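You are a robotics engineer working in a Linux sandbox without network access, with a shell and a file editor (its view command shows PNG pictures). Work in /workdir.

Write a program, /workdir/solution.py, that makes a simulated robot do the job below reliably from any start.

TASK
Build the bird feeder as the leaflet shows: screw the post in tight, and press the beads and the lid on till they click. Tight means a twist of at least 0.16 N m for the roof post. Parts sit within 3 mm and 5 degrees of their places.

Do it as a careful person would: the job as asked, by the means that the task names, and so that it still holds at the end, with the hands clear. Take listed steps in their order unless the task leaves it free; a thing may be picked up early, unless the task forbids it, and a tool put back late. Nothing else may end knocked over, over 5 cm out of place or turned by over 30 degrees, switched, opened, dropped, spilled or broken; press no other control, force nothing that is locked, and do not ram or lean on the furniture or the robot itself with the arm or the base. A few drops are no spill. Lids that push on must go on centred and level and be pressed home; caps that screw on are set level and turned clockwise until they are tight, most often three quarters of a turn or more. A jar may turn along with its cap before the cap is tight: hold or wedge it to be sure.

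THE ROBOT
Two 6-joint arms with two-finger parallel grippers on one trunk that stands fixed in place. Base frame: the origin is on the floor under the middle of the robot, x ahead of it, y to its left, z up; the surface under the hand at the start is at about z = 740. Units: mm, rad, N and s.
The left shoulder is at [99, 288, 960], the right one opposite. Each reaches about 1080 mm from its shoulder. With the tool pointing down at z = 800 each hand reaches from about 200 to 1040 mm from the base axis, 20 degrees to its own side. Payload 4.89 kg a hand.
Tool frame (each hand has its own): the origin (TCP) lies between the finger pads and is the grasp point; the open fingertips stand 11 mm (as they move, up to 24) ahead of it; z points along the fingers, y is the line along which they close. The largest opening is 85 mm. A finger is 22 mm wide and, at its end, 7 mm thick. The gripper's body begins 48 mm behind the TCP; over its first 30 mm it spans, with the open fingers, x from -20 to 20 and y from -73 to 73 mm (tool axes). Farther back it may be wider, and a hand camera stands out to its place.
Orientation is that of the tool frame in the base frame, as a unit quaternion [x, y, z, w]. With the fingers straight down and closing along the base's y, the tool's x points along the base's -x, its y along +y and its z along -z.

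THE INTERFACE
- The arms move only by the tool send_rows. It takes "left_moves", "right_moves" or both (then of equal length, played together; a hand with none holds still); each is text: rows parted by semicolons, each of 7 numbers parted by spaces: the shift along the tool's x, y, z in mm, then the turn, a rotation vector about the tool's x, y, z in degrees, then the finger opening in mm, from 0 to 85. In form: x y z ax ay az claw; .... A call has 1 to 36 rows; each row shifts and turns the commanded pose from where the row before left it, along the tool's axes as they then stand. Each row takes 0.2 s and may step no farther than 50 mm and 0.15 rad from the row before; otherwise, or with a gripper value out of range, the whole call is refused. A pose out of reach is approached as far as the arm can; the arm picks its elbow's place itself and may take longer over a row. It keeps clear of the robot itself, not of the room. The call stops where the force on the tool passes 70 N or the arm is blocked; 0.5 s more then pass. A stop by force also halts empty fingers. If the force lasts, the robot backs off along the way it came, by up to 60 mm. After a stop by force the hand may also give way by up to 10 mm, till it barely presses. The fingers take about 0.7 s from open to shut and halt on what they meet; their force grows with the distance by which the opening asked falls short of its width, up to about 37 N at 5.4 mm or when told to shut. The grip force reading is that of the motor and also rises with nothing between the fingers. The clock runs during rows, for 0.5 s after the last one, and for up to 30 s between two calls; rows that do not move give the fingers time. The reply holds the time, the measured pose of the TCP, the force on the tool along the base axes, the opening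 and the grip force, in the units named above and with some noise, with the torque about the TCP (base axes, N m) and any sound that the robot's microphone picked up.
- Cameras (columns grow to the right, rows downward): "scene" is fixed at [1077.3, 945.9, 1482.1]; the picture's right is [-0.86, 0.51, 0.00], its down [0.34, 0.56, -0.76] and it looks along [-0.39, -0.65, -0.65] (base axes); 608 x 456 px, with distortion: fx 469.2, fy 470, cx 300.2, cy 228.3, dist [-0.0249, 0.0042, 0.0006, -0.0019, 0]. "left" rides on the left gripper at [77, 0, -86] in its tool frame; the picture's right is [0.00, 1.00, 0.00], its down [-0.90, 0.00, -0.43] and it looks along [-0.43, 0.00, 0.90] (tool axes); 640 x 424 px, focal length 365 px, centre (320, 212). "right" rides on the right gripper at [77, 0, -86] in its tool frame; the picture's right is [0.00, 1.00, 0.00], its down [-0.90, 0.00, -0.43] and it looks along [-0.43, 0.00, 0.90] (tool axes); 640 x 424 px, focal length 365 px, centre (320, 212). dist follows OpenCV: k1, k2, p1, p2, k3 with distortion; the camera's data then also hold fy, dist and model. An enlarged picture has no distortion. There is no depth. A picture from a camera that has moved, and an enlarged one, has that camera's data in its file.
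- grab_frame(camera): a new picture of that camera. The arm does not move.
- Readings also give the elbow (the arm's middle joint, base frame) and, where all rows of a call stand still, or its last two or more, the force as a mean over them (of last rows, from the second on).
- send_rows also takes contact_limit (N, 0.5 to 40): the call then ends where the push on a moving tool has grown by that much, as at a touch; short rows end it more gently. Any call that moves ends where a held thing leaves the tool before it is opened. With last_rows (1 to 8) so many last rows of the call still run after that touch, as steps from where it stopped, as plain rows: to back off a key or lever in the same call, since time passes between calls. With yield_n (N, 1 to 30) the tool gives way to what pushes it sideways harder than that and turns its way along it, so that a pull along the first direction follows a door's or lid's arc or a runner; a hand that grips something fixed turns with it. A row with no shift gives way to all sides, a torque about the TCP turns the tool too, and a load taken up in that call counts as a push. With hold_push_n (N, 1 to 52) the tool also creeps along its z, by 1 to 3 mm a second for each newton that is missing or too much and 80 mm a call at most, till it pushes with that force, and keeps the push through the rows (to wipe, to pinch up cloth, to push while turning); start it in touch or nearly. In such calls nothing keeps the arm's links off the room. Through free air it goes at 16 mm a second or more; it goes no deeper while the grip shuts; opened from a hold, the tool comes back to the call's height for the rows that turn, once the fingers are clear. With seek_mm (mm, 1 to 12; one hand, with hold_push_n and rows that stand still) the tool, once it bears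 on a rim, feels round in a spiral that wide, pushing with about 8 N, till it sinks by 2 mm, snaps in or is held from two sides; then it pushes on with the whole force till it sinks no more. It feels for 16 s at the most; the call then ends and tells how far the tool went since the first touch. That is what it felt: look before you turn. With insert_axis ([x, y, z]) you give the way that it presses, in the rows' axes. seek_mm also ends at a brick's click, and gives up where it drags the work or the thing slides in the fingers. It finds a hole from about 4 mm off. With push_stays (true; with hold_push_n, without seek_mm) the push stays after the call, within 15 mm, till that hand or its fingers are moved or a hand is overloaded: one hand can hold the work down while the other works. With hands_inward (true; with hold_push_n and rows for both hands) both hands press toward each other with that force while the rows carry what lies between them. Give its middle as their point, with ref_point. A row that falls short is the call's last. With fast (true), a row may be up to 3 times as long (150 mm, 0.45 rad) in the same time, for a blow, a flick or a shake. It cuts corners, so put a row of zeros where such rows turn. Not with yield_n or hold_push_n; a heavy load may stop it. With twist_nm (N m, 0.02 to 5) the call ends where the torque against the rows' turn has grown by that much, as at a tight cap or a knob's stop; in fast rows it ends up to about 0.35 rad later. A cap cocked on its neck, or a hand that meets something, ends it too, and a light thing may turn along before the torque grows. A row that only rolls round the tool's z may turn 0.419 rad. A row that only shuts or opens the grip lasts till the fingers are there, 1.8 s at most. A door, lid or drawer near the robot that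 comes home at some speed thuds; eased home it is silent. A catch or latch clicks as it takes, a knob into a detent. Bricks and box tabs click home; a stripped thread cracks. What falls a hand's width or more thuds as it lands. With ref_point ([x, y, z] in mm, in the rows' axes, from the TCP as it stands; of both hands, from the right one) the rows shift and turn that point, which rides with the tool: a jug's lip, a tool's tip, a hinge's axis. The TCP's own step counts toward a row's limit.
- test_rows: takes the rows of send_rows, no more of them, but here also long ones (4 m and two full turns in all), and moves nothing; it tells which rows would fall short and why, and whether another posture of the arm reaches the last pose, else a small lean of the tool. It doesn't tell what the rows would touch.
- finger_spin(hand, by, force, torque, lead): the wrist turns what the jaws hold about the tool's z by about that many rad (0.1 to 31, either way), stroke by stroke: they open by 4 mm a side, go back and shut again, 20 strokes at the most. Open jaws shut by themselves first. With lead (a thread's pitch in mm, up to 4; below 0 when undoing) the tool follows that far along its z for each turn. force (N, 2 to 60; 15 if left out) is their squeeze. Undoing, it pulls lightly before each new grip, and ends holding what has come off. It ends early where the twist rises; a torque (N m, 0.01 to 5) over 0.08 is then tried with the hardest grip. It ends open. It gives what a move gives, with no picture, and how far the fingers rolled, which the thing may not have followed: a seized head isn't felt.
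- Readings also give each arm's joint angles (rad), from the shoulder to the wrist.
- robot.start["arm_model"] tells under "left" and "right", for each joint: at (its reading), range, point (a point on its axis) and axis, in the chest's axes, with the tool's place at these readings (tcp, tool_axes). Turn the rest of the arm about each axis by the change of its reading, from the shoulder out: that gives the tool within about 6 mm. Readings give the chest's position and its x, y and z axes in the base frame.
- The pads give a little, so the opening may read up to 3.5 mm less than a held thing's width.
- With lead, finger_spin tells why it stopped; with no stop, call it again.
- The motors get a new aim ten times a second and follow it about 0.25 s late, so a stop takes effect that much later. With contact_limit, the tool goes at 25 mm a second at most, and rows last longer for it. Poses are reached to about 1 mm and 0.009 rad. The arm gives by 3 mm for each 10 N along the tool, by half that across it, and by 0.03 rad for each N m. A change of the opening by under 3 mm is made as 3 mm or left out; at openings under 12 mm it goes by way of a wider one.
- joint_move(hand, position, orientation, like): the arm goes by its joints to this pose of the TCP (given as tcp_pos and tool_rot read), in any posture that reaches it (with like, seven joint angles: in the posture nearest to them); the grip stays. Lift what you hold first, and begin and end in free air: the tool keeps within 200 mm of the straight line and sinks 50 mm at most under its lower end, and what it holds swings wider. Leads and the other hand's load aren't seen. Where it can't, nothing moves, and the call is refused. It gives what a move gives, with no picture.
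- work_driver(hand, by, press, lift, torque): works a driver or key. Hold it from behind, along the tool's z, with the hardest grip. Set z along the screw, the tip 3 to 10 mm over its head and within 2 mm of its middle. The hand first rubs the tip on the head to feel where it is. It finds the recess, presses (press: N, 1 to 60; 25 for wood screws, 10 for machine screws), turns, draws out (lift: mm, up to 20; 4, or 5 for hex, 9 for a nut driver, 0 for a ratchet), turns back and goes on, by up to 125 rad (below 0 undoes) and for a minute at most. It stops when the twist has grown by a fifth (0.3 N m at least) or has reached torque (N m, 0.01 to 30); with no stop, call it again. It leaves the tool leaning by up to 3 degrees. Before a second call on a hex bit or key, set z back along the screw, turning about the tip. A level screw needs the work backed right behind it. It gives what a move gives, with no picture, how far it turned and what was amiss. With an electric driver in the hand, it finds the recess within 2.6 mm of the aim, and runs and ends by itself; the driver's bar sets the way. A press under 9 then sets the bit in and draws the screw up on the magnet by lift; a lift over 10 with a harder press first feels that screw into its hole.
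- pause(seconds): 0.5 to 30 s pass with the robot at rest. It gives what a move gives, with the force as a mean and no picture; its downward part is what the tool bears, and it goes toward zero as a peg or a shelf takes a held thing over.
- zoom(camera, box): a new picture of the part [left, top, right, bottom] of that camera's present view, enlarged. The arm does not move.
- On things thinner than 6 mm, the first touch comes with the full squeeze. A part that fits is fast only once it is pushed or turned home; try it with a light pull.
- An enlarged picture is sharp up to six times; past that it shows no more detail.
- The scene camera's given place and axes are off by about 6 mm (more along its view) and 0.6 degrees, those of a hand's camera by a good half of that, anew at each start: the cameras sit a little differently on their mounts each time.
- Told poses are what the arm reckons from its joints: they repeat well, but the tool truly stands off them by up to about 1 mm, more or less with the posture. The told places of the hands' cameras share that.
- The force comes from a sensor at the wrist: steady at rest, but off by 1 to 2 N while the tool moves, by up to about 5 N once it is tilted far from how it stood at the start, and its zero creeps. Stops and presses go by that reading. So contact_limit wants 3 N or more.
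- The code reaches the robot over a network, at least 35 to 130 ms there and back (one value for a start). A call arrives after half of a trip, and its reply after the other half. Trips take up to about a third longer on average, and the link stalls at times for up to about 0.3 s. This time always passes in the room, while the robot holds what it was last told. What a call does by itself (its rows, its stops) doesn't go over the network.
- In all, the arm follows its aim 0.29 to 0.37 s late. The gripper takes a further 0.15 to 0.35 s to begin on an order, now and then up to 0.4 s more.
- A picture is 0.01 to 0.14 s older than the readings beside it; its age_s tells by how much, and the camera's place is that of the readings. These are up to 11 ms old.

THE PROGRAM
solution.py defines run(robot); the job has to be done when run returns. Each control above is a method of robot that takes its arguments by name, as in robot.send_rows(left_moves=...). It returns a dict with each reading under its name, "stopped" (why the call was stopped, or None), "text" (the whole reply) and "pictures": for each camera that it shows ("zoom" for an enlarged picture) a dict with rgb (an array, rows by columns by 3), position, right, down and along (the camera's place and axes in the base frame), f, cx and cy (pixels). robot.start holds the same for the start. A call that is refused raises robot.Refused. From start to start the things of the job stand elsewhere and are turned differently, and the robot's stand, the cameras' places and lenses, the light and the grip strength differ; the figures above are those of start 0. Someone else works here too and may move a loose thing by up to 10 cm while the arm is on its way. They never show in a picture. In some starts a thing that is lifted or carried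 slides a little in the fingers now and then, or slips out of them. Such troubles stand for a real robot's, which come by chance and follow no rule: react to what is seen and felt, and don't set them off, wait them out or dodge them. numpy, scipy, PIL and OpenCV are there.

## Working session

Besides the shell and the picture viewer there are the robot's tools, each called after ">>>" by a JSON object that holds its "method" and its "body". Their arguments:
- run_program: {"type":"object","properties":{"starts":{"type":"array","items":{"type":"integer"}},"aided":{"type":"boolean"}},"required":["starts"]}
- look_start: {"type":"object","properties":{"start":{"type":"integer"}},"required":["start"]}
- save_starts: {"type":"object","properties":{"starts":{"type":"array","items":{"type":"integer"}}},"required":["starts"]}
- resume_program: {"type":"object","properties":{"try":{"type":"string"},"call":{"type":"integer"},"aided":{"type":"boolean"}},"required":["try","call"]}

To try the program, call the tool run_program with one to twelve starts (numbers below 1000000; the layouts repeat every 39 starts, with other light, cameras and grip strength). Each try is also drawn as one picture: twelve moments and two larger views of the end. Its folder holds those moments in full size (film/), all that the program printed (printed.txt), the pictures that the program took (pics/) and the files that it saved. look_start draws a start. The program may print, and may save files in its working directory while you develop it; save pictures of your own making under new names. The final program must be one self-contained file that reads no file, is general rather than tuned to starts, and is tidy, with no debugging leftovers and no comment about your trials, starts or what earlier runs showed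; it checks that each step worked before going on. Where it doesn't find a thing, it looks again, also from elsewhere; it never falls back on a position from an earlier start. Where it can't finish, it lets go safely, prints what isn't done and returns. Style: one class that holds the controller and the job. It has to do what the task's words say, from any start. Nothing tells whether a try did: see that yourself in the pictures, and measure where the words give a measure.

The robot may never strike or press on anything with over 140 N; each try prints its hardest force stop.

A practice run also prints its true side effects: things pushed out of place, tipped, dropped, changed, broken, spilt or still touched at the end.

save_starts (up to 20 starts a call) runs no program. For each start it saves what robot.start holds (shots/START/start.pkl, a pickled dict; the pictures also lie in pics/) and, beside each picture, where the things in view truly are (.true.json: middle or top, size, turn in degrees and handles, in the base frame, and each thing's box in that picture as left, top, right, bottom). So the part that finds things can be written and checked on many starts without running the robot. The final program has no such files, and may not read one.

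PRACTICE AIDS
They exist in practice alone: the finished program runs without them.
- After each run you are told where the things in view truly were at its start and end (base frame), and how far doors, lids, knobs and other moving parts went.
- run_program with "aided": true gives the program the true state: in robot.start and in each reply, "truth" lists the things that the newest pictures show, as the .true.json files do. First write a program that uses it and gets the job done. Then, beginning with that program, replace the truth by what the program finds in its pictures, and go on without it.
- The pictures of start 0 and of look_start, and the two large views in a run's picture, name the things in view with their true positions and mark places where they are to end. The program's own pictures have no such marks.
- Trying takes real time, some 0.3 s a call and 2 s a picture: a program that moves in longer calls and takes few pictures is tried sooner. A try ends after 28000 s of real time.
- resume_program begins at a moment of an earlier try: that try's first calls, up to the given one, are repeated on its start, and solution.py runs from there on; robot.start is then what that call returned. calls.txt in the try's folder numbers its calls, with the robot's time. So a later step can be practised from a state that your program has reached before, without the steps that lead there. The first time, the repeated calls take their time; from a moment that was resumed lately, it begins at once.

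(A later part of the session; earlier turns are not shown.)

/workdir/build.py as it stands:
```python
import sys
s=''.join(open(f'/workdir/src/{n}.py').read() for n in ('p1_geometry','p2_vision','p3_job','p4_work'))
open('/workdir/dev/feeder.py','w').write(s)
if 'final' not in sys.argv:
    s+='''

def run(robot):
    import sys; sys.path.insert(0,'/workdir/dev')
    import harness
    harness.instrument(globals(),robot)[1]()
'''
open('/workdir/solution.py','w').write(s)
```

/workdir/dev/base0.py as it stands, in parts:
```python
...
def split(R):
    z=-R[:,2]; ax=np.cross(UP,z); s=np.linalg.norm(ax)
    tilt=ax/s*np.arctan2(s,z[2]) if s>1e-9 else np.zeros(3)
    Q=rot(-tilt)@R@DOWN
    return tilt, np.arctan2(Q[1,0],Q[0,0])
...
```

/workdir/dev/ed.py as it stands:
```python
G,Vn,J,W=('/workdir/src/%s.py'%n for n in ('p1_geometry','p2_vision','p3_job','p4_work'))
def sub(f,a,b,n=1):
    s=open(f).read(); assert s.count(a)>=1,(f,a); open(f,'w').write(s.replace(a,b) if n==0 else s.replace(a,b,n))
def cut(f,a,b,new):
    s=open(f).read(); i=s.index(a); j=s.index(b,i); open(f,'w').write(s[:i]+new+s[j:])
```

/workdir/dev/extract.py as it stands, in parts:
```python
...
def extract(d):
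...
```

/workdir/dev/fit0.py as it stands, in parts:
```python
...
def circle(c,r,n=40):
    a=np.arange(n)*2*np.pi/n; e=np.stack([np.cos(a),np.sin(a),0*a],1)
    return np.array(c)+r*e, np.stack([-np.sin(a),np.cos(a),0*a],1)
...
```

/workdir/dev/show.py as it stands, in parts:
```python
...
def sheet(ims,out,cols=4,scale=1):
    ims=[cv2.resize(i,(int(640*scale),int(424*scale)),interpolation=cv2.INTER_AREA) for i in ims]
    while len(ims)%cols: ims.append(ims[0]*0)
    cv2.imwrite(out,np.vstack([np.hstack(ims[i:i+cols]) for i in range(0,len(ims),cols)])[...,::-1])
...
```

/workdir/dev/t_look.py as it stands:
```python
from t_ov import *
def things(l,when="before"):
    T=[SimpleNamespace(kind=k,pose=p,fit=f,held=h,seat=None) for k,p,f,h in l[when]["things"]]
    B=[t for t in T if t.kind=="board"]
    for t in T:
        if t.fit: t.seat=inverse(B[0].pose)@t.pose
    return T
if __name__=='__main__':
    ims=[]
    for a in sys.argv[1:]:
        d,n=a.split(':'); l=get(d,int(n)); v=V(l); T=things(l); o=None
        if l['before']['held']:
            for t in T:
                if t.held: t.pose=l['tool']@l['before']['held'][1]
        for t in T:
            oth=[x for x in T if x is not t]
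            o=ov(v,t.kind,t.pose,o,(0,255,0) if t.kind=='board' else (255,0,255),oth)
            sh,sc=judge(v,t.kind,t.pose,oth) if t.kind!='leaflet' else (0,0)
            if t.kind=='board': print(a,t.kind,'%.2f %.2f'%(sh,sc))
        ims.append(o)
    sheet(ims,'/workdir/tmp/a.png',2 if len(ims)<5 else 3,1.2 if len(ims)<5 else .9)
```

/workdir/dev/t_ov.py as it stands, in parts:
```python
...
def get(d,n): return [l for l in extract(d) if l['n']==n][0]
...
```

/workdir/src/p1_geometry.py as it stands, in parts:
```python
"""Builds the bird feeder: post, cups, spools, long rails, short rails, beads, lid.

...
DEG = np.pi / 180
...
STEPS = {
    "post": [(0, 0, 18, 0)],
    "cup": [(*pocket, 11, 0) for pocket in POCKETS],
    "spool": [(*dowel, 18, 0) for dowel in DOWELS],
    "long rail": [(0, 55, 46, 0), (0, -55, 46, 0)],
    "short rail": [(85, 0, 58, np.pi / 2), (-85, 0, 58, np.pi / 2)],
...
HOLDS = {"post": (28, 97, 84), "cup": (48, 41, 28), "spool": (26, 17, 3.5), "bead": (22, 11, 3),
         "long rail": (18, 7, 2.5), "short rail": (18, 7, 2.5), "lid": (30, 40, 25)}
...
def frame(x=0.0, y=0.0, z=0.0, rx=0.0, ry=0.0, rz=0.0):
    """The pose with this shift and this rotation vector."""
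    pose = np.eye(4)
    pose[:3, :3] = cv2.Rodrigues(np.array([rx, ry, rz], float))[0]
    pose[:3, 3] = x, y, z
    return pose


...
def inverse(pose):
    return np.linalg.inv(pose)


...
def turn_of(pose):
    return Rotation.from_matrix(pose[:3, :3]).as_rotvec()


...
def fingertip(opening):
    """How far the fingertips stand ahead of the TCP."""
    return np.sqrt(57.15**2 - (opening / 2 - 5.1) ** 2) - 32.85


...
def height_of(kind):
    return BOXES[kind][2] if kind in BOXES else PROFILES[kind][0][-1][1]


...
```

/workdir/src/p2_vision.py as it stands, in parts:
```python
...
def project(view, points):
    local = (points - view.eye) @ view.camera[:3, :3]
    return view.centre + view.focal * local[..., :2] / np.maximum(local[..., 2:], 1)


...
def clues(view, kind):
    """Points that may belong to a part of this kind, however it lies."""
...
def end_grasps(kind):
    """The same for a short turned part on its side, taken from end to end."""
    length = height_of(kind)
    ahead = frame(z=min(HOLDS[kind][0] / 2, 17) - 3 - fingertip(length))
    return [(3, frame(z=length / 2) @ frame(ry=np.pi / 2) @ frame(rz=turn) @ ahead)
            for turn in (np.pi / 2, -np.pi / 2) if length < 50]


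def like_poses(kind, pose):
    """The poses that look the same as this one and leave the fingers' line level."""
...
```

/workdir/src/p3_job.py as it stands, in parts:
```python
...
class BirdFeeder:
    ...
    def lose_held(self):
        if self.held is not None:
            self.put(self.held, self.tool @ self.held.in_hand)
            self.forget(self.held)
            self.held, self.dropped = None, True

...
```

```bash
cd /workdir; cp dev/hook.py dev/hook_drops22.py
cat > dev/hook_drop.py <<'E'
# practice only: opens the fingers somewhere in a carry, to exercise the recovery
import os
rng=np.random.default_rng(int(robot.start['left_tcp_pos'][0]*10)+int(os.environ.get('X',0))+SEED)
plan={'rows':None}; count={}
fetch0=D.fetch
def fetch(self,hand,part,targets,holds):
    plan['rows']=None
    if part.kind in PROB and count.get(part.kind,0)<len(STEPS[part.kind]) and rng.random()<PROB[part.kind]:
        plan['rows']=rng.choice([0.0,rng.random(),rng.random(),rng.random()])
    return fetch0(self,hand,part,targets,holds)
D.fetch=fetch
def send(self,poses,**options):
    if self.held is None or plan['rows'] is None or options or len(poses)<4 or (plan['rows']>0 and len(poses)<6):
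        return C.send(self,poses,**options)
    k=max(int(plan['rows']*len(poses))-2,1); plan['rows']=None; kind=self.held.kind
    count[kind]=count.get(kind,0)+1
    rows=[]; poses=poses[:k+4]
    for i,(a,b) in enumerate(zip([self.tool]+poses,poses)):
        st=inverse(a)@b; rows.append(' '.join('%.3f'%x for x in (*st[:3,3],*turn_of(st)/DEG,HOLDS[kind][0]+14 if i>=k else 0)))
    for i in range(0,len(rows),36): self.now.update(robot.send_rows(**{self.hand+'_moves':';'.join(rows[i:i+36])}))
    log('FORCED left the tool',kind,'at',poses[min(k+2,len(poses)-1)][:3,3].round())
    self.lose_held(); C.send(self,[self.tool]); return False
D.send=send
NAME={'spool':'spool','bead':'bead','cup':'cup','post':'post','lid':'lid','long rail':'rail','short rail':'rail'}
ex0=D.examine
def examine(self,kind,point,known=None):
    n=len(robot.calls); r=ex0(self,kind,point,known)
    for _,_,rep in robot.calls[n:][::-1]:
        if rep.get('truth'):
            tr=rep['truth']; tr=sum(tr.values(),[]) if isinstance(tr,dict) else tr
            log('TRUTH',[(t['name'],t.get('centre'),t.get('tilt'),t.get('yaw')) for t in tr if NAME[kind] in t['name'] and np.linalg.norm(np.array(t.get('centre',t.get('top')))[:2]-point[:2])<90])
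            break
    return r
D.examine=examine
E
cat > dev/hook.py <<'E'
SEED=0; PROB={'spool':.5,'bead':.5,'cup':.5,'long rail':.4,'short rail':.4,'post':.5,'lid':.5}
exec(open('/workdir/dev/hook_drop.py').read())
E
python3 - <<'E'
import sys; sys.path.insert(0,'dev')
from ed import *
sub(G,'"""Builds','"""Builds')
sub(Vn,'''    length = height_of(kind)
    ahead = frame(z=min(HOLDS[kind][0] / 2, 17) - 3 - fingertip(length))
    return [(3, frame(z=length / 2) @ frame(ry=np.pi / 2) @ frame(rz=turn) @ ahead)
            for turn in (np.pi / 2, -np.pi / 2) if length < 50]
''','''    length = height_of(kind)
    if length > 50:
        return []
    ahead = frame(z=min(HOLDS[kind][0] / 2, 17) - 3 - fingertip(length))
    return [(3, frame(z=length / 2) @ frame(ry=np.pi / 2) @ frame(rz=turn) @ ahead)
            for turn in (np.pi / 2, -np.pi / 2)]
''')
E
python3 build.py; cat dev/t_ov.py; cat dev/data.py; python3 - <<'E'
import pickle
t=pickle.load(open('/workdir/runs/022_start2/truths.pkl','rb'))
print(t[0][2])
E
```

```text
from t_prof import *
def ov(v,kind,pose,o=None,col=(255,0,255),others=()):
    if o is None: o=np.clip(v.rgb,0,255).astype(np.uint8).copy()
    for u in project(v,apply(pose,lines_in(v,kind,pose,list(others))[0][:,:3])): cv2.circle(o,(int(u[0]*16),int(u[1]*16)),12,col,-1,cv2.LINE_AA,4)
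    return o
def get(d,n): return [l for l in extract(d) if l['n']==n][0]
if __name__=='__main__':
    ims=[]
    for a in sys.argv[1:]:
        d,n=a.split(':'); l=get(d,int(n)); v=V(l); kind,ih=l['before']['held']; tool=l['tool']
        p=locate_held(v,kind,tool@ih,tool@frame(z=apply(ih,np.array([0,0,HOLDS[kind][1]]))[2]))
        o=ov(v,kind,tool@ih,col=(0,255,0))
        ims.append(o if p is None else ov(v,kind,p,o))
    sheet(ims,'/workdir/tmp/a.png',2,1.25)
import sys,pickle,json,glob; sys.path.insert(0,'/workdir/src')
from p1_geometry import *
NAMES={'feeder board':'board','seed cup':'cup','thread spool':'spool','long rail':'long rail','short rail':'short rail','roof post':'post','wooden bead':'bead','pot lid':'lid','leaflet':'leaflet'}
def pose_of(t):
    k=NAMES[t['name']]; c=np.array(t['centre'],float); h=t['size'][2]
    if k=='post' and t['tilt']>45:
        return frame(*c,rz=(t['yaw']-90)*DEG)@frame(ry=t['tilt']*DEG)@frame(z=-h/2)
    return frame(c[0],c[1],c[2]-h/2,rz=t['yaw']*DEG)
def truth(s):
    things={}
    for c in ('scene','left','right'):
        for t in json.load(open(f'/workdir/shots/{s}/pics/000_{c}.true.json'))['things']:
            if t['name'] in NAMES: things[(t['name'],tuple(t['centre']))]=t
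    return [(NAMES[t['name']],pose_of(t)) for t in things.values()]
def start_pics(s):
    st=pickle.load(open(f'/workdir/shots/{s}/start.pkl','rb')); out=[]
    for h in MIRROR:
        p=dict(st['pictures'][h]); p.update(hand=h,tool=frame(*st[h+'_tcp_pos'],*Rotation.from_quat(st[h+'_tool_rot']).as_rotvec()),opening=85); out.append(p)
    return out
[{'name': 'feeder board', 'centre': [657.0, 93.0, 780.0], 'size': [210.0, 150.0, 80.0], 'yaw': -52.0, 'tilt': 0, 'foot_top_z': [740.0, 820.0]}, {'name': 'seed cup', 'centre': [723.0, 384.0, 763.0], 'size': [48.0, 48.0, 46.0], 'yaw': 130.0, 'tilt': 0, 'foot_top_z': [740.0, 786.0]}, {'name': 'seed cup', 'centre': [889.0, 561.0, 763.0], 'size': [48.0, 48.0, 46.0], 'yaw': 123.0, 'tilt': 0, 'foot_top_z': [740.0, 786.0]}, {'name': 'thread spool', 'centre': [718.0, 215.0, 754.0], 'size': [26.0, 26.0, 28.0], 'yaw': 52.0, 'tilt': 0, 'foot_top_z': [740.0, 768.0]}, {'name': 'thread spool', 'centre': [767.0, 444.0, 754.0], 'size': [26.0, 26.0, 28.0], 'yaw': -98.0, 'tilt': 0, 'foot_top_z': [740.0, 768.0]}, {'name': 'thread spool', 'centre': [453.0, 147.0, 754.0], 'size': [26.0, 26.0, 28.0], 'yaw': 29.0, 'tilt': 0, 'foot_top_z': [740.0, 768.0]}, {'name': 'thread spool', 'centre': [565.0, -118.0, 754.0], 'size': [26.0, 26.0, 28.0], 'yaw': -138.0, 'tilt': 0, 'foot_top_z': [740.0, 768.0]}, {'name': 'long rail', 'centre': [582.0, -4.0, 746.0], 'size': [202.0, 18.0, 12.0], 'yaw': -46.0, 'tilt': 0, 'foot_top_z': [740.0, 752.0]}, {'name': 'long rail', 'centre': [500.0, 21.0, 746.0], 'size': [202.0, 18.0, 12.0], 'yaw': 138.0, 'tilt': 0, 'foot_top_z': [740.0, 752.0]}, {'name': 'short rail', 'centre': [465.0, -60.0, 746.0], 'size': [142.0, 18.0, 12.0], 'yaw': -6.0, 'tilt': 0, 'foot_top_z': [740.0, 752.0]}, {'name': 'short rail', 'centre': [581.0, -200.0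, 746.0], 'size': [142.0, 18.0, 12.0], 'yaw': -46.0, 'tilt': 0, 'foot_top_z': [740.0, 752.0]}, {'name': 'roof post', 'centre': [667.0, 258.0, 807.0], 'size': [32.0, 32.0, 135.0], 'yaw': -111.0, 'tilt': 0, 'foot_top_z': [740.0, 875.0]}, {'name': 'wooden bead', 'centre': [802.0, 218.0, 751.0], 'size': [22.0, 22.0, 22.0], 'yaw': 168.0, 'tilt': 0, 'foot_top_z': [740.0, 762.0]}, {'name': 'wooden bead', 'centre': [764.0, 298.0, 751.0], 'size': [22.0, 22.0, 22.0], 'yaw': 54.0, 'tilt': 0, 'foot_top_z': [740.0, 762.0]}, {'name': 'wooden bead', 'centre': [373.0, 91.0, 751.0], 'size': [22.0, 22.0, 22.0], 'yaw': -139.0, 'tilt': 0, 'foot_top_z': [740.0, 762.0]}, {'name': 'wooden bead', 'centre': [310.0, 2.0, 751.0], 'size': [22.0, 22.0, 22.0], 'yaw': 110.0, 'tilt': 0, 'foot_top_z': [740.0, 762.0]}]
```

>>> {"method": "run_program", "body": {"starts": [2,11,15,16], "aided": true}}

```text
start 2: the program ran to its end; ended at 1968 s after 554 calls; force stops 0; side effects: bf cup0 broken; picture: runs/023_start2/film.png
truly, at the start (base frame, mm): feeder board middle [657.0, 93.0, 780.0], turned -52.0 degrees; seed cup middle [723.0, 384.0, 763.0], turned 130.0 degrees; seed cup middle [889.0, 561.0, 763.0], turned 123.0 degrees; thread spool middle [718.0, 215.0, 754.0], turned 52.0 degrees; thread spool middle [563.0, 308.0, 754.0], turned -107.0 degrees; thread spool middle [453.0, 147.0, 754.0], turned 29.0 degrees; thread spool middle [565.0, -118.0, 754.0], turned -138.0 degrees; long rail middle [582.0, -4.0, 746.0], turned -46.0 degrees; long rail middle [500.0, 21.0, 746.0], turned 138.0 degrees; short rail middle [465.0, -60.0, 746.0], turned -6.0 degrees; short rail middle [581.0, -200.0, 746.0], turned -46.0 degrees; roof post middle [667.0, 258.0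, 807.0], turned -111.0 degrees; wooden bead middle [802.0, 218.0, 751.0], turned 168.0 degrees; wooden bead middle [764.0, 298.0, 751.0], turned 54.0 degrees; wooden bead middle [373.0, 91.0, 751.0], turned -139.0 degrees; wooden bead middle [310.0, 2.0, 751.0], turned 110.0 degrees
truly, at the end (base frame, mm): feeder board middle [654.0, 96.0, 780.0], turned -52.0 degrees; seed cup middle [6937.0, 5636.0, -59995.0], turned 94.0 degrees; seed cup middle [889.0, 561.0, 763.0], turned 123.0 degrees; thread spool middle [453.0, 147.0, 754.0], turned 29.0 degrees; thread spool middle [565.0, -118.0, 754.0], turned -138.0 degrees; long rail middle [582.0, -4.0, 746.0], turned -46.0 degrees; long rail middle [500.0, 21.0, 746.0], turned 138.0 degrees; short rail middle [465.0, -60.0, 746.0], turned -6.0 degrees; short rail middle [581.0, -200.0, 746.0], turned -46.0 degrees; roof post middle [654.0, 96.0, 826.0], turned -128.0 degrees; wooden bead middle [802.0, 218.0, 751.0], turned 168.0 degrees; wooden bead middle [373.0, 91.0, 751.0], turned -139.0 degrees; wooden bead middle [310.0, 2.0, 751.0], turned 110.0 degrees; pot lid middle [980.0, 370.0, 764.0], turned 95.0 degrees; leaflet middle [834.0, -83.0, 873.0], turned -131.0 degrees
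Stopped: a cup is not to be seen. Not fitted: cup, spool, long rail, short rail, bead, lid.

start 11: the program ran to its end; ended at 533 s after 232 calls; force stops 0; side effects: bf bead2 on the floor; picture: runs/023_start11/film.png
truly, at the start (base frame, mm): feeder board middle [675.0, 161.0, 780.0], turned 17.0 degrees; seed cup middle [717.0, 431.0, 763.0], turned -119.0 degrees; seed cup middle [914.0, 189.0, 763.0], turned 125.0 degrees; thread spool middle [442.0, 71.0, 754.0], turned 73.0 degrees; thread spool middle [387.0, 46.0, 754.0], turned 168.0 degrees; thread spool middle [320.0, 54.0, 754.0], turned -42.0 degrees; thread spool middle [501.0, -207.0, 754.0], turned -110.0 degrees; long rail middle [571.0, 37.0, 746.0], turned -42.0 degrees; long rail middle [552.0, -37.0, 746.0], turned -39.0 degrees; short rail middle [530.0, -92.0, 746.0], turned -45.0 degrees; short rail middle [501.0, -131.0, 746.0], turned -41.0 degrees; roof post middle [792.0, 324.0, 754.0], turned 19.0 degrees; wooden bead middle [573.0, 299.0, 751.0], turned -132.0 degrees; wooden bead middle [813.0, 460.0, 751.0], turned 22.0 degrees; wooden bead middle [378.0, 142.0, 751.0], turned 49.0 degrees; wooden bead middle [339.0, -11.0, 751.0], turned -59.0 degrees
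truly, at the end (base frame, mm): feeder board middle [675.0, 161.0, 780.0], turned 17.0 degrees; seed cup middle [717.0, 431.0, 763.0], turned -119.0 degrees; seed cup middle [914.0, 189.0, 763.0], turned 125.0 degrees; thread spool middle [827.0, 303.0, 754.0], turned 66.0 degrees; thread spool middle [527.0, 163.0, 752.0], turned -36.0 degrees; thread spool middle [320.0, 54.0, 754.0], turned -42.0 degrees; thread spool middle [501.0, -207.0, 754.0], turned -110.0 degrees; long rail middle [608.0, 3.0, 746.0], turned -30.0 degrees; long rail middle [552.0, -37.0, 746.0], turned -39.0 degrees; short rail middle [530.0, -92.0, 746.0], turned -45.0 degrees; short rail middle [501.0, -131.0, 746.0], turned -41.0 degrees; roof post middle [468.0, 185.0, 753.0], turned -18.0 degrees; wooden bead middle [573.0, 299.0, 751.0], turned -132.0 degrees; wooden bead middle [813.0, 460.0, 751.0], turned 22.0 degrees; wooden bead middle [250.0, 255.0, 11.0], turned 26.0 degrees; pot lid middle [991.0, 332.0, 764.0], turned 141.0 degrees
Stopped: a post could not be fitted. Not fitted: post, cup, spool, long rail, short rail, bead, lid.

start 15: the program ran to its end; ended at 1875 s after 589 calls; force stops 0; side effects: bf spool3 on the floor; picture: runs/023_start15/film.png
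truly, at the start (base frame, mm): feeder board middle [788.0, 256.0, 780.0], turned -34.0 degrees; seed cup middle [885.0, 511.0, 763.0], turned 119.0 degrees; seed cup middle [956.0, 599.0, 763.0], turned 132.0 degrees; thread spool middle [638.0, 166.0, 754.0], turned -104.0 degrees; thread spool middle [529.0, -2.0, 754.0], turned -180.0 degrees; thread spool middle [547.0, -76.0, 754.0], turned -51.0 degrees; thread spool middle [392.0, 53.0, 754.0], turned 154.0 degrees; long rail middle [631.0, 78.0, 746.0], turned -46.0 degrees; long rail middle [704.0, -49.0, 746.0], turned -45.0 degrees; short rail middle [563.0, 84.0, 746.0], turned 130.0 degrees; short rail middle [634.0, -56.0, 746.0], turned -51.0 degrees; roof post middle [739.0, 434.0, 807.0], turned 130.0 degrees; wooden bead middle [824.0, 426.0, 751.0], turned 131.0 degrees; wooden bead middle [683.0, 140.0, 751.0], turned -72.0 degrees; wooden bead middle [436.0, 25.0, 751.0], turned -172.0 degrees; wooden bead middle [423.0, 122.0, 751.0], turned -13.0 degrees
truly, at the end (base frame, mm): feeder board middle [788.0, 255.0, 780.0], turned -35.0 degrees; seed cup middle [750.0, 281.0, 774.0], turned -161.0 degrees; seed cup middle [826.0, 229.0, 774.0], turned -128.0 degrees; thread spool middle [686.0, 258.0, 772.0], turned -44.0 degrees; thread spool middle [889.0, 252.0, 772.0], turned -164.0 degrees; thread spool middle [826.0, 162.0, 772.0], turned 63.0 degrees; long rail middle [631.0, 78.0, 746.0], turned -46.0 degrees; long rail middle [704.0, -49.0, 746.0], turned -45.0 degrees; short rail middle [563.0, 84.0, 746.0], turned 130.0 degrees; short rail middle [634.0, -56.0, 746.0], turned -51.0 degrees; roof post middle [788.0, 255.0, 826.0], turned 113.0 degrees; wooden bead middle [824.0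, 426.0, 751.0], turned 131.0 degrees; wooden bead middle [683.0, 140.0, 751.0], turned -72.0 degrees; wooden bead middle [436.0, 25.0, 751.0], turned -172.0 degrees; wooden bead middle [423.0, 122.0, 751.0], turned -13.0 degrees; pot lid middle [991.0, 370.0, 764.0], turned -141.0 degrees
Stopped: a spool is not to be seen. Not fitted: spool, long rail, short rail, bead, lid.

start 16: the program ran to its end; ended at 392 s after 165 calls; force stops 0; side effects: none; picture: runs/023_start16/film.png
truly, at the start (base frame, mm): feeder board middle [685.0, 221.0, 780.0], turned -137.0 degrees; seed cup middle [782.0, 444.0, 763.0], turned -89.0 degrees; seed cup middle [675.0, 467.0, 763.0], turned -63.0 degrees; thread spool middle [414.0, 56.0, 754.0], turned -139.0 degrees; thread spool middle [541.0, 359.0, 754.0], turned -56.0 degrees; thread spool middle [467.0, 195.0, 754.0], turned 163.0 degrees; thread spool middle [625.0, -143.0, 754.0], turned 62.0 degrees; long rail middle [594.0, 85.0, 746.0], turned -55.0 degrees; long rail middle [558.0, 36.0, 746.0], turned -48.0 degrees; short rail middle [513.0, -6.0, 746.0], turned 121.0 degrees; short rail middle [312.0, 125.0, 746.0], turned -145.0 degrees; roof post middle [560.0, 302.0, 754.0], turned 124.0 degrees; wooden bead middle [881.0, 640.0, 751.0], turned -79.0 degrees; wooden bead middle [656.0, 348.0, 751.0], turned 44.0 degrees; wooden bead middle [468.0, 129.0, 751.0], turned 135.0 degrees; wooden bead middle [755.0, 353.0, 751.0], turned 114.0 degrees
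truly, at the end (base frame, mm): feeder board middle [685.0, 221.0, 780.0], turned -137.0 degrees; seed cup middle [782.0, 444.0, 763.0], turned -89.0 degrees; seed cup middle [650.0, 425.0, 763.0], turned -63.0 degrees; thread spool middle [414.0, 56.0, 754.0], turned -139.0 degrees; thread spool middle [527.0, 113.0, 752.0], turned -98.0 degrees; thread spool middle [510.0, 306.0, 754.0], turned 178.0 degrees; thread spool middle [625.0, -143.0, 754.0], turned 62.0 degrees; long rail middle [593.0, 46.0, 754.0], turned -29.0 degrees; long rail middle [558.0, 36.0, 746.0], turned -48.0 degrees; short rail middle [513.0, -6.0, 746.0], turned 121.0 degrees; short rail middle [312.0, 125.0, 746.0], turned -145.0 degrees; roof post middle [586.0, 258.0, 754.0], turned -56.0 degrees; wooden bead middle [881.0, 640.0, 751.0], turned -79.0 degrees; wooden bead middle [830.0, 486.0, 751.0], turned 89.0 degrees; wooden bead middle [470.0, 146.0, 751.0], turned 135.0 degrees; wooden bead middle [710.0, 466.0, 751.0], turned 108.0 degrees
Stopped: a post could not be fitted. Not fitted: post, cup, spool, long rail, short rail, bead, lid.
```

```bash
cd /workdir; for r in 2 11 15 16; do echo == $r; grep -E "FORCED|TRUTH|<examine|>examine|>rearrange|<rearrange|<fetch|>mount_part|<set_down|>make_way" runs/023_start$r/log.txt | sed -E 's/ \([0-9.]+s\)$//' | cut -c1-130 | head -70; done
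```

```text
== 2
 >mount_part post<669.0 261.4 740.0 y0.0 t0.0>
  <fetch True 
 >mount_part cup<722.9 383.8 740.0 y0.0 t0.0>
  <fetch True 
    FORCED left the tool cup at [520. 186. 886.]
   >examine cup [526.16, 156.88, 763.0] None
   <examine False 
   TRUTH [('seed cup', [549.0, 237.0, 761.0], 78, 152.0)]
   >examine cup [597.15, 212.6, 763.0] None
   <examine False 
   TRUTH [('seed cup', [549.0, 237.0, 761.0], 78, 152.0)]
   >examine cup [609.7, 4.39, 763.0] None
   <examine False 
   TRUTH []
   >examine cup [679.52, 44.29, 763.0] None
   <examine False 
   TRUTH []
   >examine cup [593.12, 195.71, 763.0] None
   <examine False 
   TRUTH [('seed cup', [549.0, 237.0, 761.0], 78, 152.0)]
   >examine cup [623.94, 215.01, 763.0] None
   <examine False 
   TRUTH [('seed cup', [549.0, 237.0, 761.0], 78, 152.0)]
   >examine cup [545.48, 175.25, 763.0] None
   <examine False 
   TRUTH [('seed cup', [549.0, 237.0, 761.0], 78, 152.0)]
   >examine cup [508.45, 140.05, 763.0] None
   <examine False 
   TRUTH []
   >examine cup [561.43, 162.89, 763.0] None
   <examine False 
   TRUTH [('seed cup', [549.0, 237.0, 761.0], 78, 152.0)]
   >examine cup [626.33, 127.61, 763.0] None
   <examine False 
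   TRUTH []
   >examine cup [766.36, 90.29, 763.0] None
   <examine False 
   TRUTH []
   >examine cup [537.67, 168.19, 763.0] None
   <examine False 
   TRUTH [('seed cup', [549.0, 237.0, 761.0], 78, 152.0)]
   >examine cup [553.68, 211.32, 760.0] None
   <examine True None
   TRUTH [('seed cup', [549.0, 237.0, 761.0], 78, 152.0)]
 >mount_part cup<539.4 256.8 755.8 y-63.8 t77.6>
 >make_way cup<539.4 256.8 755.8 y-63.8 t77.6>
  >rearrange cup<539.4 256.8 755.8 y-63.8 t77.6>
   <fetch True 
    FORCED left the tool cup at [498. 317. 817.]
   <set_down False 
  <rearrange False 
   >examine cup [592.23, 219.24, 763.0] None
   <examine False 
   TRUTH []
   >examine cup [524.14, 166.11, 763.0] None
   <examine False 
   TRUTH []
   >examine cup [679.86, 44.05, 763.0] None
   <examine False 
   TRUTH []
   >examine cup [610.07, 3.22, 763.0] None
   <examine False 
   TRUTH []
   >examine cup [766.43, 91.48, 763.0] None
   <examine False 
   TRUTH []
   >examine cup [596.94, 211.62, 763.0] None
   <examine False 
   TRUTH []
   >examine cup [543.17, 172.11, 763.0] None
== 11
 >mount_part post<761.3 382.6 756.4 y-69.7 t91.3>
 >make_way post<761.3 382.6 756.4 y-69.7 t91.3>
  >rearrange post<761.3 382.6 756.4 y-69.7 t91.3>
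    FORCED left the tool post at [807. 287. 823.]
   <fetch False 
  <rearrange False 
 >examine post [770.35, 320.73, 754.92] post<740.6 381.3 756.4 y-63.9 t91.3>
 <examine True post<741.0 381.6 755.8 y-63.5 t92.2>
 TRUTH [('roof post', [771.0, 322.0, 753.0], 93, -151.0)]
 >mount_part post<741.0 381.6 755.8 y-63.5 t92.2>
 >make_way post<741.0 381.6 755.8 y-63.5 t92.2>
  >rearrange post<741.0 381.6 755.8 y-63.5 t92.2>
   <fetch None 
   <fetch None 
   <fetch True 
   <set_down True 
  <rearrange True 
 >examine post [467.72, 200.24, 754.92] post<446.6 136.1 756.4 y71.8 t91.3>
 <examine True post<447.3 139.0 756.8 y71.7 t92.8>
 TRUTH [('roof post', [469.0, 204.0, 753.0], 93, -16.0)]
 >mount_part post<447.3 139.0 756.8 y71.7 t92.8>
 >make_way post<447.3 139.0 756.8 y71.7 t92.8>
  >rearrange post<447.3 139.0 756.8 y71.7 t92.8>
   <fetch None 
   <fetch None 
   <fetch True 
   <set_down True 
  <rearrange True 
 >examine post [466.86, 179.02, 754.92] post<443.6 115.7 756.4 y69.8 t91.3>
 <examine True post<444.6 118.7 756.6 y69.9 t92.8>
 TRUTH [('roof post', [468.0, 182.0, 753.0], 93, -18.0)]
 >mount_part post<444.6 118.7 756.6 y69.9 t92.8>
 >make_way post<444.6 118.7 756.6 y69.9 t92.8>
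  >rearrange post<444.6 118.7 756.6 y69.9 t92.8>
   <fetch None 
   <fetch None 
   <fetch True 
   <set_down True 
  <rearrange True 
 >examine post [466.91, 180.76, 754.92] post<443.1 117.6 756.4 y69.3 t91.3>
 <examine True post<444.5 120.6 756.7 y69.5 t93.1>
 TRUTH [('roof post', [468.0, 184.0, 753.0], 93, -18.0)]
 >mount_part post<444.5 120.6 756.7 y69.5 t93.1>
 >make_way post<444.5 120.6 756.7 y69.5 t93.1>
  >rearrange post<444.5 120.6 756.7 y69.5 t93.1>
   <fetch None 
   <fetch None 
   <fetch None 
   <fetch None 
  <rearrange None 
  >rearrange long rail<575.1 37.2 740.0 y-42.2 t0.0>
   <fetch True 
   <set_down True 
  <rearrange True 
 >mount_part post<444.5 120.6 756.7 y69.5 t93.1>
 >make_way post<444.5 120.6 756.7 y69.5 t93.1>
  >rearrange post<444.5 120.6 756.7 y69.5 t93.1>
   <fetch None 
   <fetch None 
   <fetch None 
   <fetch None 
  <rearrange None 
  >rearrange spool<446.0 70.8 740.0 y0.0 t0.0>
   <fetch True 
   <set_down True 
  <rearrange True 
 >mount_part post<444.6 120.3 756.7 y69.6 t93.1>
 >make_way post<444.6 120.3 756.7 y69.6 t93.1>
  >rearrange post<444.6 120.3 756.7 y69.6 t93.1>
   <fetch None 
== 15
 >mount_part post<738.6 432.4 740.0 y0.0 t0.0>
   FORCED left the tool post at [737. 434. 903.]
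  <fetch False 
 >examine post [734.87, 441.04, 807.5] post<734.9 441.0 740.0 y0.0 t0.0>
 <examine True post<735.1 440.9 740.0 y0.0 t0.0>
 TRUTH [('roof post', [736.0, 442.0, 807.0], 0, 126.0)]
 >mount_part post<735.1 440.9 740.0 y0.0 t0.0>
  <fetch True 
 >mount_part cup<882.7 509.9 740.0 y0.0 t0.0>
  <fetch True 
    FORCED left the tool cup at [703. 392. 889.]
   >examine cup [706.06, 361.69, 763.0] None
   <examine False 
   TRUTH []
   >examine cup [732.79, 281.84, 763.0] None
   <examine False 
   TRUTH []
   >examine cup [813.77, 203.65, 763.0] None
   <examine False 
   TRUTH []
   >examine cup [747.13, 163.01, 763.0] None
   <examine False 
   TRUTH []
   >examine cup [719.87, 270.54, 763.0] None
   <examine False 
   TRUTH []
   >examine cup [626.98, 246.9, 763.0] None
   <examine False 
   TRUTH []
   >examine cup [813.88, 339.38, 763.0] None
   <examine False 
   TRUTH []
   >examine cup [778.85, 510.82, 763.0] None
   <examine True None
   TRUTH [('seed cup', [767.0, 496.0, 761.0], 78, 142.0)]
 >mount_part cup<756.0 474.9 755.5 y63.8 t77.9>
 >make_way cup<756.0 474.9 755.5 y63.8 t77.9>
  >rearrange cup<756.0 474.9 755.5 y63.8 t77.9>
    FORCED left the tool cup at [770. 502. 820.]
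   <fetch False 
  <rearrange False 
   >examine cup [742.58, 288.26, 763.0] None
   <examine False 
   TRUTH []
   >examine cup [819.13, 684.37, 763.0] None
   <examine False 
   TRUTH []
   >examine cup [639.1, 231.38, 763.0] None
   <examine False 
   TRUTH []
   >examine cup [671.36, 209.16, 763.0] None
   <examine False 
   TRUTH []
   >examine cup [746.52, 270.68, 763.0] None
   <examine False 
   TRUTH []
   >examine cup [814.33, 220.24, 763.0] None
   <examine False 
   TRUTH []
   >examine cup [777.72, 528.81, 763.0] None
   <examine True None
   TRUTH [('seed cup', [771.0, 513.0, 761.0], 78, 141.0)]
 >mount_part cup<760.5 490.9 755.6 y65.0 t77.9>
 >make_way cup<760.5 490.9 755.6 y65.0 t77.9>
  >rearrange cup<760.5 490.9 755.6 y65.0 t77.9>
   <fetch True 
   <set_down True 
  <rearrange True 
 >examine cup [479.16, 75.09, 763.0] cup<479.2 75.1 740.0 y-45.0 t0.0>
 <examine True cup<478.4 75.9 740.0 y0.0 t0.0>
== 16
 >mount_part post<515.8 260.4 756.4 y36.7 t91.3>
 >make_way post<515.8 260.4 756.4 y36.7 t91.3>
  >rearrange post<515.8 260.4 756.4 y36.7 t91.3>
    FORCED left the tool post at [594. 327. 823.]
   <fetch False 
  <rearrange False 
 >examine post [585.77, 259.23, 754.92] post<530.9 220.0 756.4 y35.6 t91.3>
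 <examine True post<525.2 228.2 758.9 y34.1 t93.8>
 TRUTH [('roof post', [586.0, 258.0, 754.0], 90, -56.0)]
 >mount_part post<525.2 228.2 758.9 y34.1 t93.8>
 >make_way post<525.2 228.2 758.9 y34.1 t93.8>
  >rearrange post<525.2 228.2 758.9 y34.1 t93.8>
   <fetch None 
   <fetch None 
   <fetch None 
   <fetch None 
  <rearrange None 
  >rearrange bead<754.5 349.2 740.0 y0.0 t0.0>
    FORCED left the tool bead at [756. 353. 821.]
   <fetch False 
  <rearrange False 
 >examine post [580.96, 266.0, 754.41] post<525.2 228.2 758.9 y34.1 t93.8>
 <examine True post<525.5 226.8 757.4 y34.8 t92.7>
 TRUTH [('roof post', [586.0, 258.0, 754.0], 90, -56.0)]
 >mount_part post<525.5 226.8 757.4 y34.8 t92.7>
 >make_way post<525.5 226.8 757.4 y34.8 t92.7>
  >rearrange post<525.5 226.8 757.4 y34.8 t92.7>
   <fetch None 
   <fetch None 
   <fetch None 
   <fetch None 
  <rearrange None 
  >rearrange bead<656.9 348.0 740.0 y0.0 t0.0>
   <fetch True 
   <set_down True 
  <rearrange True 
 >mount_part post<523.3 229.5 757.4 y34.5 t92.7>
 >make_way post<523.3 229.5 757.4 y34.5 t92.7>
  >rearrange post<523.3 229.5 757.4 y34.5 t92.7>
   <fetch None 
   <fetch None 
   <fetch None 
   <fetch None 
  <rearrange None 
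  >rearrange long rail<594.9 85.4 740.0 y-54.9 t0.0>
   <fetch True 
    FORCED left the tool long rail at [627.  25. 822.]
   <set_down False 
  <rearrange False 
 >examine post [578.85, 267.66, 754.21] post<523.3 229.5 757.4 y34.5 t92.7>
 <examine True post<524.8 226.6 757.3 y34.8 t92.4>
 TRUTH [('roof post', [586.0, 258.0, 754.0], 90, -56.0)]
 >mount_part post<524.8 226.6 757.3 y34.8 t92.4>
 >make_way post<524.8 226.6 757.3 y34.8 t92.4>
  >rearrange post<524.8 226.6 757.3 y34.8 t92.4>
   <fetch None 
   <fetch None 
   <fetch None 
   <fetch None 
  <rearrange None 
  >rearrange spool<541.9 359.0 740.0 y0.0 t0.0>
   <fetch True 
    FORCED left the tool spool at [529. 296. 823.]
   <set_down False 
  <rearrange False 
 >examine post [581.83, 266.08, 754.5] post<527.6 226.0 757.3 y36.5 t92.4>
 <examine True post<542.5 205.5 756.0 y45.7 t91.8>
 TRUTH [('roof post', [586.0, 258.0, 754.0], 90, -56.0)]
 >mount_part post<542.5 205.5 756.0 y45.7 t91.8>
 >make_way post<542.5 205.5 756.0 y45.7 t91.8>
```

```bash
cd /workdir; cat dev/extract.py dev/t_prof.py | head -60; diff <(sed -n '/def side_grasps/,/def like_poses/p' tmp/src_021/p2_vision.py) <(sed -n '/def side_grasps/,/def like_poses/p' src/p2_vision.py); diff <(sed -n '/def rearrange/,/def make_way/p' tmp/src_021/p4_work.py) <(sed -n '/def rearrange/,/def make_way/p' src/p4_work.py)
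```

```text
"""replays a run with its own solution.py and stores every look with the state before/after it"""
import sys,pickle,copy,os; sys.path.insert(0,'/workdir/dev')
import harness,numpy as np
import functools
@functools.lru_cache(2)
def extract(d):
    out=f'/workdir/runs/{d}/looks.pkl'
    if os.path.exists(out): return pickle.load(open(out,'rb'))
    st=f'/workdir/runs/{d}/states.pkl'
    if os.path.exists(st):
        start,calls=pickle.load(open(f'/workdir/runs/{d}/calls.pkl','rb')); L=pickle.load(open(st,'rb'))
        for l in L: l['picture']=start['pictures'][l['hand']] if l['n']==0 else list(calls[l['n']-1][2]['pictures'].values())[0]
        return L
    G={}; exec(open(f'/workdir/runs/{d}/solution.py').read(),G)
    r=harness.Replay(f'/workdir/runs/{d}/calls.pkl'); C=G['BirdFeeder']; L=[]
    def state(s): return dict(things=[(t.kind,t.pose.copy(),t.seat is not None,t is s.held) for t in s.things],held=s.held and (s.held.kind,s.held.in_hand.copy()))
    class D(C):
        def view_of(s,p):
            if L: L[-1]['after']=state(s)
            L.append(dict(n=r.i,picture=p,tool=s.tool,opening=s.reading('opening'),white=s.white[s.hand],mount=s.mount[s.hand].copy(),hand=s.hand,by=sys._getframe(2).f_code.co_name,before=state(s),run=d))
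            return C.view_of(s,p)
    j=D(r)
    try: j.build()
    except SystemExit as e: print(d,e)
    L[-1]['after']=state(j)
    pickle.dump(L,open(out,'wb')); return L
if __name__=='__main__':
    for d in sys.argv[1:]: print(d,len(extract(d)))
from extract import *
from feeder import *
import cv2
from show import sheet
def V(l): return make_view(l['picture'],l['tool'],l['opening'],l['white'],l['mount'])
if __name__=='__main__':
  ims=[]
  for d in ('015_start17','017_start3'):
    for kind in ('spool','cup'):
        l=[l for l in extract(d) if l['by']=='measure_hold' and l['before']['held'][0]==kind][0]
        v=V(l); pose=l['tool']@l['after']['held'][1]
        eye=apply(inverse(pose),v.eye); b=np.arctan2(eye[1],eye[0])
        prof=np.array(PROFILES[kind][0]); zs=np.arange(0.01,prof[-1,1],.25); rs=np.interp(zs,prof[1:-1,1],prof[1:-1,0])
        an=b+np.linspace(-.6,.6,60)
        P=np.stack([rs[:,None]*np.cos(an),rs[:,None]*np.sin(an),zs[:,None]+0*an],-1)
        im=sample(v.rgb,project(v,apply(pose,P))).mean(1)
        g=np.linalg.norm(np.gradient(im,axis=0),axis=1)
        print(d,kind,[(float(zs[i].round(2)),int(g[i])) for i in range(1,len(g)-1) if g[i]>4 and g[i]>g[i-1] and g[i]>=g[i+1]])
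        o=np.clip(v.rgb,0,255).astype(np.uint8).copy()
        for u in project(v,apply(pose,lines_in(v,kind,pose,[])[0][:,:3])): cv2.circle(o,(int(u[0]*16),int(u[1]*16)),16,(255,0,255),-1,cv2.LINE_AA,4)
        ims.append(o)
  sheet(ims,'/workdir/tmp/a.png',2)
2,4c2,5
<     """The same for a turned part on its side, the tool slanting this far from the part's axis."""
<     width = HOLDS[kind][0]
<     height = HOLDS[kind][1] if kind in ("post", "cup") else height_of(kind) / 2
---
>     """The same for a turned part that is to lie on its side before or after. The tool slants
>     this far from the part's axis, either way round."""
>     width, length = HOLDS[kind][0], height_of(kind)
>     height = {"post": HOLDS["post"][1], "cup": 30}.get(kind, length / 2)
6,11c7,14
<     for slant in np.array(slants) * DEG:
<         depth = (width / 2 - 2.5 - 11 * np.cos(slant)) / abs(np.sin(slant))
<         if kind != "post":
<             depth = min(depth, (height - 2.5 - 11 * abs(np.sin(slant))) / max(np.cos(slant), 0.1))
<         hold = pointing((0, 0, height), 0, slant) @ frame(z=depth - fingertip(width))
<         found.append((abs(abs(slant) - 45 * DEG), hold))
---
>     for slant, side in product(np.array(slants) * DEG, (1, -1)):
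>         sine, cosine, spare = np.sin(slant), abs(np.cos(slant)), 1 + 1.5 * abs(np.cos(2 * slant))
>         standing = height if slant < np.pi / 2 else length - height
>         depth = min((min(width / 2, 22) - spare - 11 * cosine) / sine,
>                     (standing - spare - 11 * sine) / max(cosine, 0.01) if cosine > 0.55 else 20)
>         if depth > 2:
>             hold = pointing((0, 0, height), 0, side * slant) @ frame(z=depth - fingertip(width))
>             found.append((abs(slant - slants[0] * DEG) + 0.5 * (side < 0), hold))
12a16,25
> 
> 
> def end_grasps(kind):
>     """The same for a short turned part on its side, taken from end to end."""
>     length = height_of(kind)
>     if length > 50:
>         return []
>     ahead = frame(z=min(HOLDS[kind][0] / 2, 17) - 3 - fingertip(length))
>     return [(3, frame(z=length / 2) @ frame(ry=np.pi / 2) @ frame(rz=turn) @ ahead)
>             for turn in (np.pi / 2, -np.pi / 2)]
3c3
<         kind, upright = part.kind, not on_side(part.pose)
---
>         kind, standing = part.kind, upright(part.pose)
5c5
<         for stand, hand in product((True,) if upright else (True, False), hands):
---
>         for stand, hand in product((True,) if standing else (True, False), hands):
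9,10c9,10
<                 targets = [frame(*spot, TABLE, rz=turn) for spot, turn in product(spots, headings)]
<                 holds = grasps(kind, LEANS) if upright else side_grasps(kind, (45, 35, 55, 25, 65))
---
>                 targets = [resting(kind, spot, 0, turn) for spot, turn in product(spots, headings)]
>                 holds = grasps(kind, LEANS) if standing else side_grasps(kind, (45, 40, 50, 35, 55, 25))
13c13
<                 targets = [lying(kind, *spot, np.arctan2(*(spot - base)[::-1]) + turn * DEG)
---
>                 targets = [resting(kind, spot, RESTS[kind][0], np.arctan2(*(spot - base)[::-1]) + turn * DEG)
15c15,16
<                 holds = side_grasps(kind, (90, 75, -75, 60, -60))
---
>                 holds = (side_grasps(kind, (90, 75, 105, 60)) + end_grasps(kind) if on_side(part.pose)
>                          else side_grasps(kind, (135, 130, 140, 125)))
```

View /workdir/runs/023_start16/film.png

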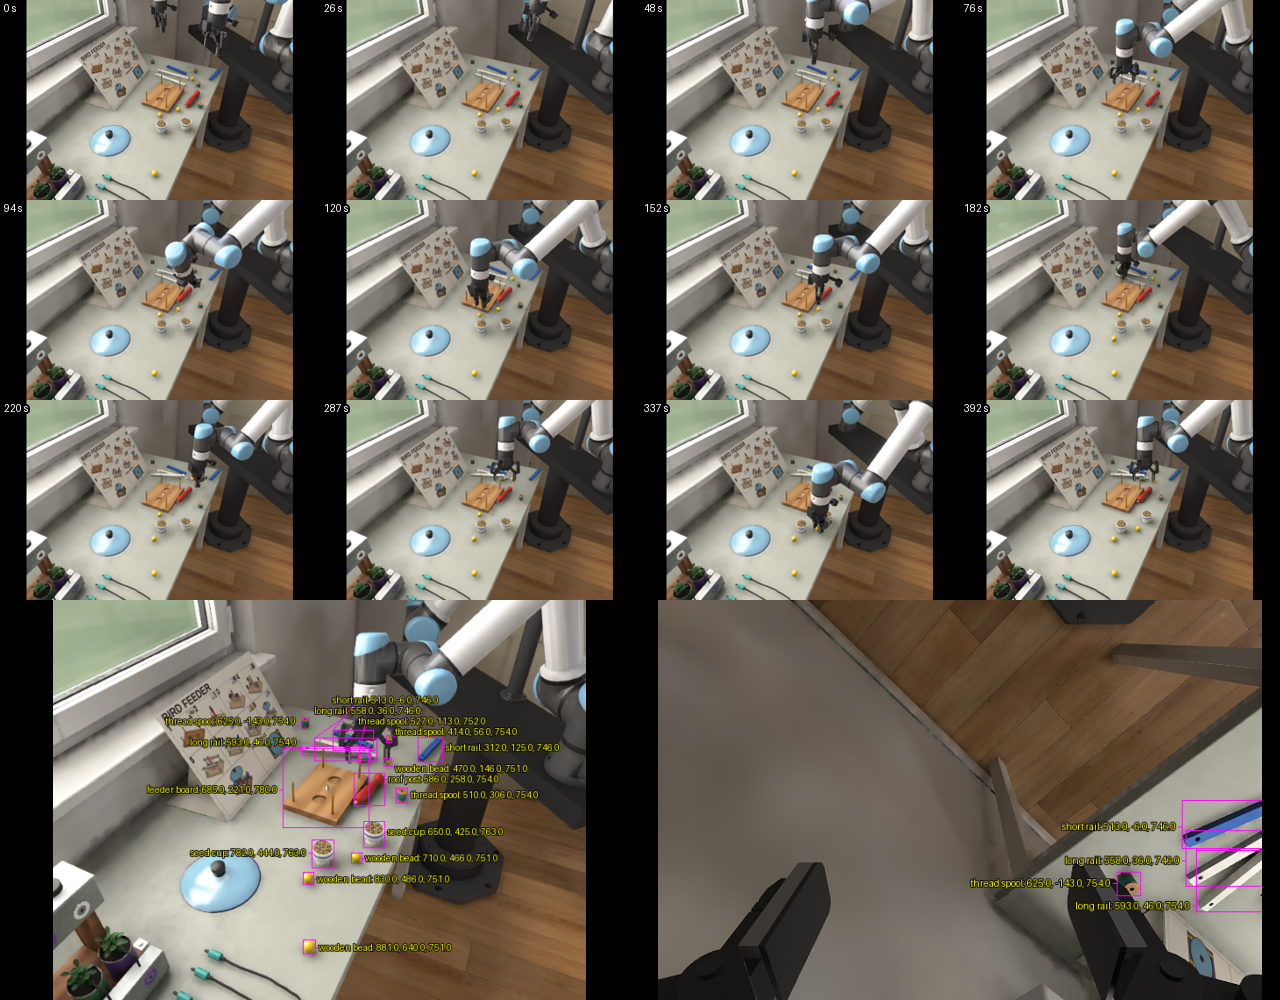

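```bash
cd /workdir/dev; grep -A12 -m1 "FORCED" ../runs/023_start2/log.txt | cut -c1-140; cat > t_clue.py <<'E'
from t_look import *
ims=[]
for a in sys.argv[2:]:
    d,n=a.split(':'); l=get(d,int(n)); v=V(l); o=np.clip(v.rgb,0,255).astype(np.uint8).copy()
    for p in clues(v,sys.argv[1]):
        u=project(v,p); cv2.circle(o,(int(u[0]),int(u[1])),6,(255,0,255),1)
    ims.append(o)
sheet(ims,'/workdir/tmp/a.png',2,1.2)
E
python3 - <<'E'
from extract import *
for l in extract('023_start2'):
    if l['by']=='overlook' and l['n']>60 and l['n']<200: print(l['n'],end=' ')
E
```

```text
    FORCED left the tool cup at [520. 186. 886.]
    >lose_held
     >forget cup<521.8 185.6 835.9 y-22.5 t0.1>
    <lose_held None  (0.0s)
    #103 l t301 n1  p[519.3, 187.0, 887.1] F[-0.5, -0.1, -0.7] T0.01 o0.0 
   <take_aim False board<658.5 93.8 740.0 y-232.1 t0.0> (0.2s)
  <set_on None  (0.2s)
 <mount_part False  (1.3s)
 >put_away
 <put_away None  (0.0s)
 >search f
  >find_fallen cup
  <find_fallen False  (0.0s)
105 115 117 127 137 147 157 163 180 190 
```

```bash
cd /workdir/dev; python3 t_clue.py cup 023_start2:105 023_start2:117 023_start2:137 023_start2:163
```

```text
(no output)
```

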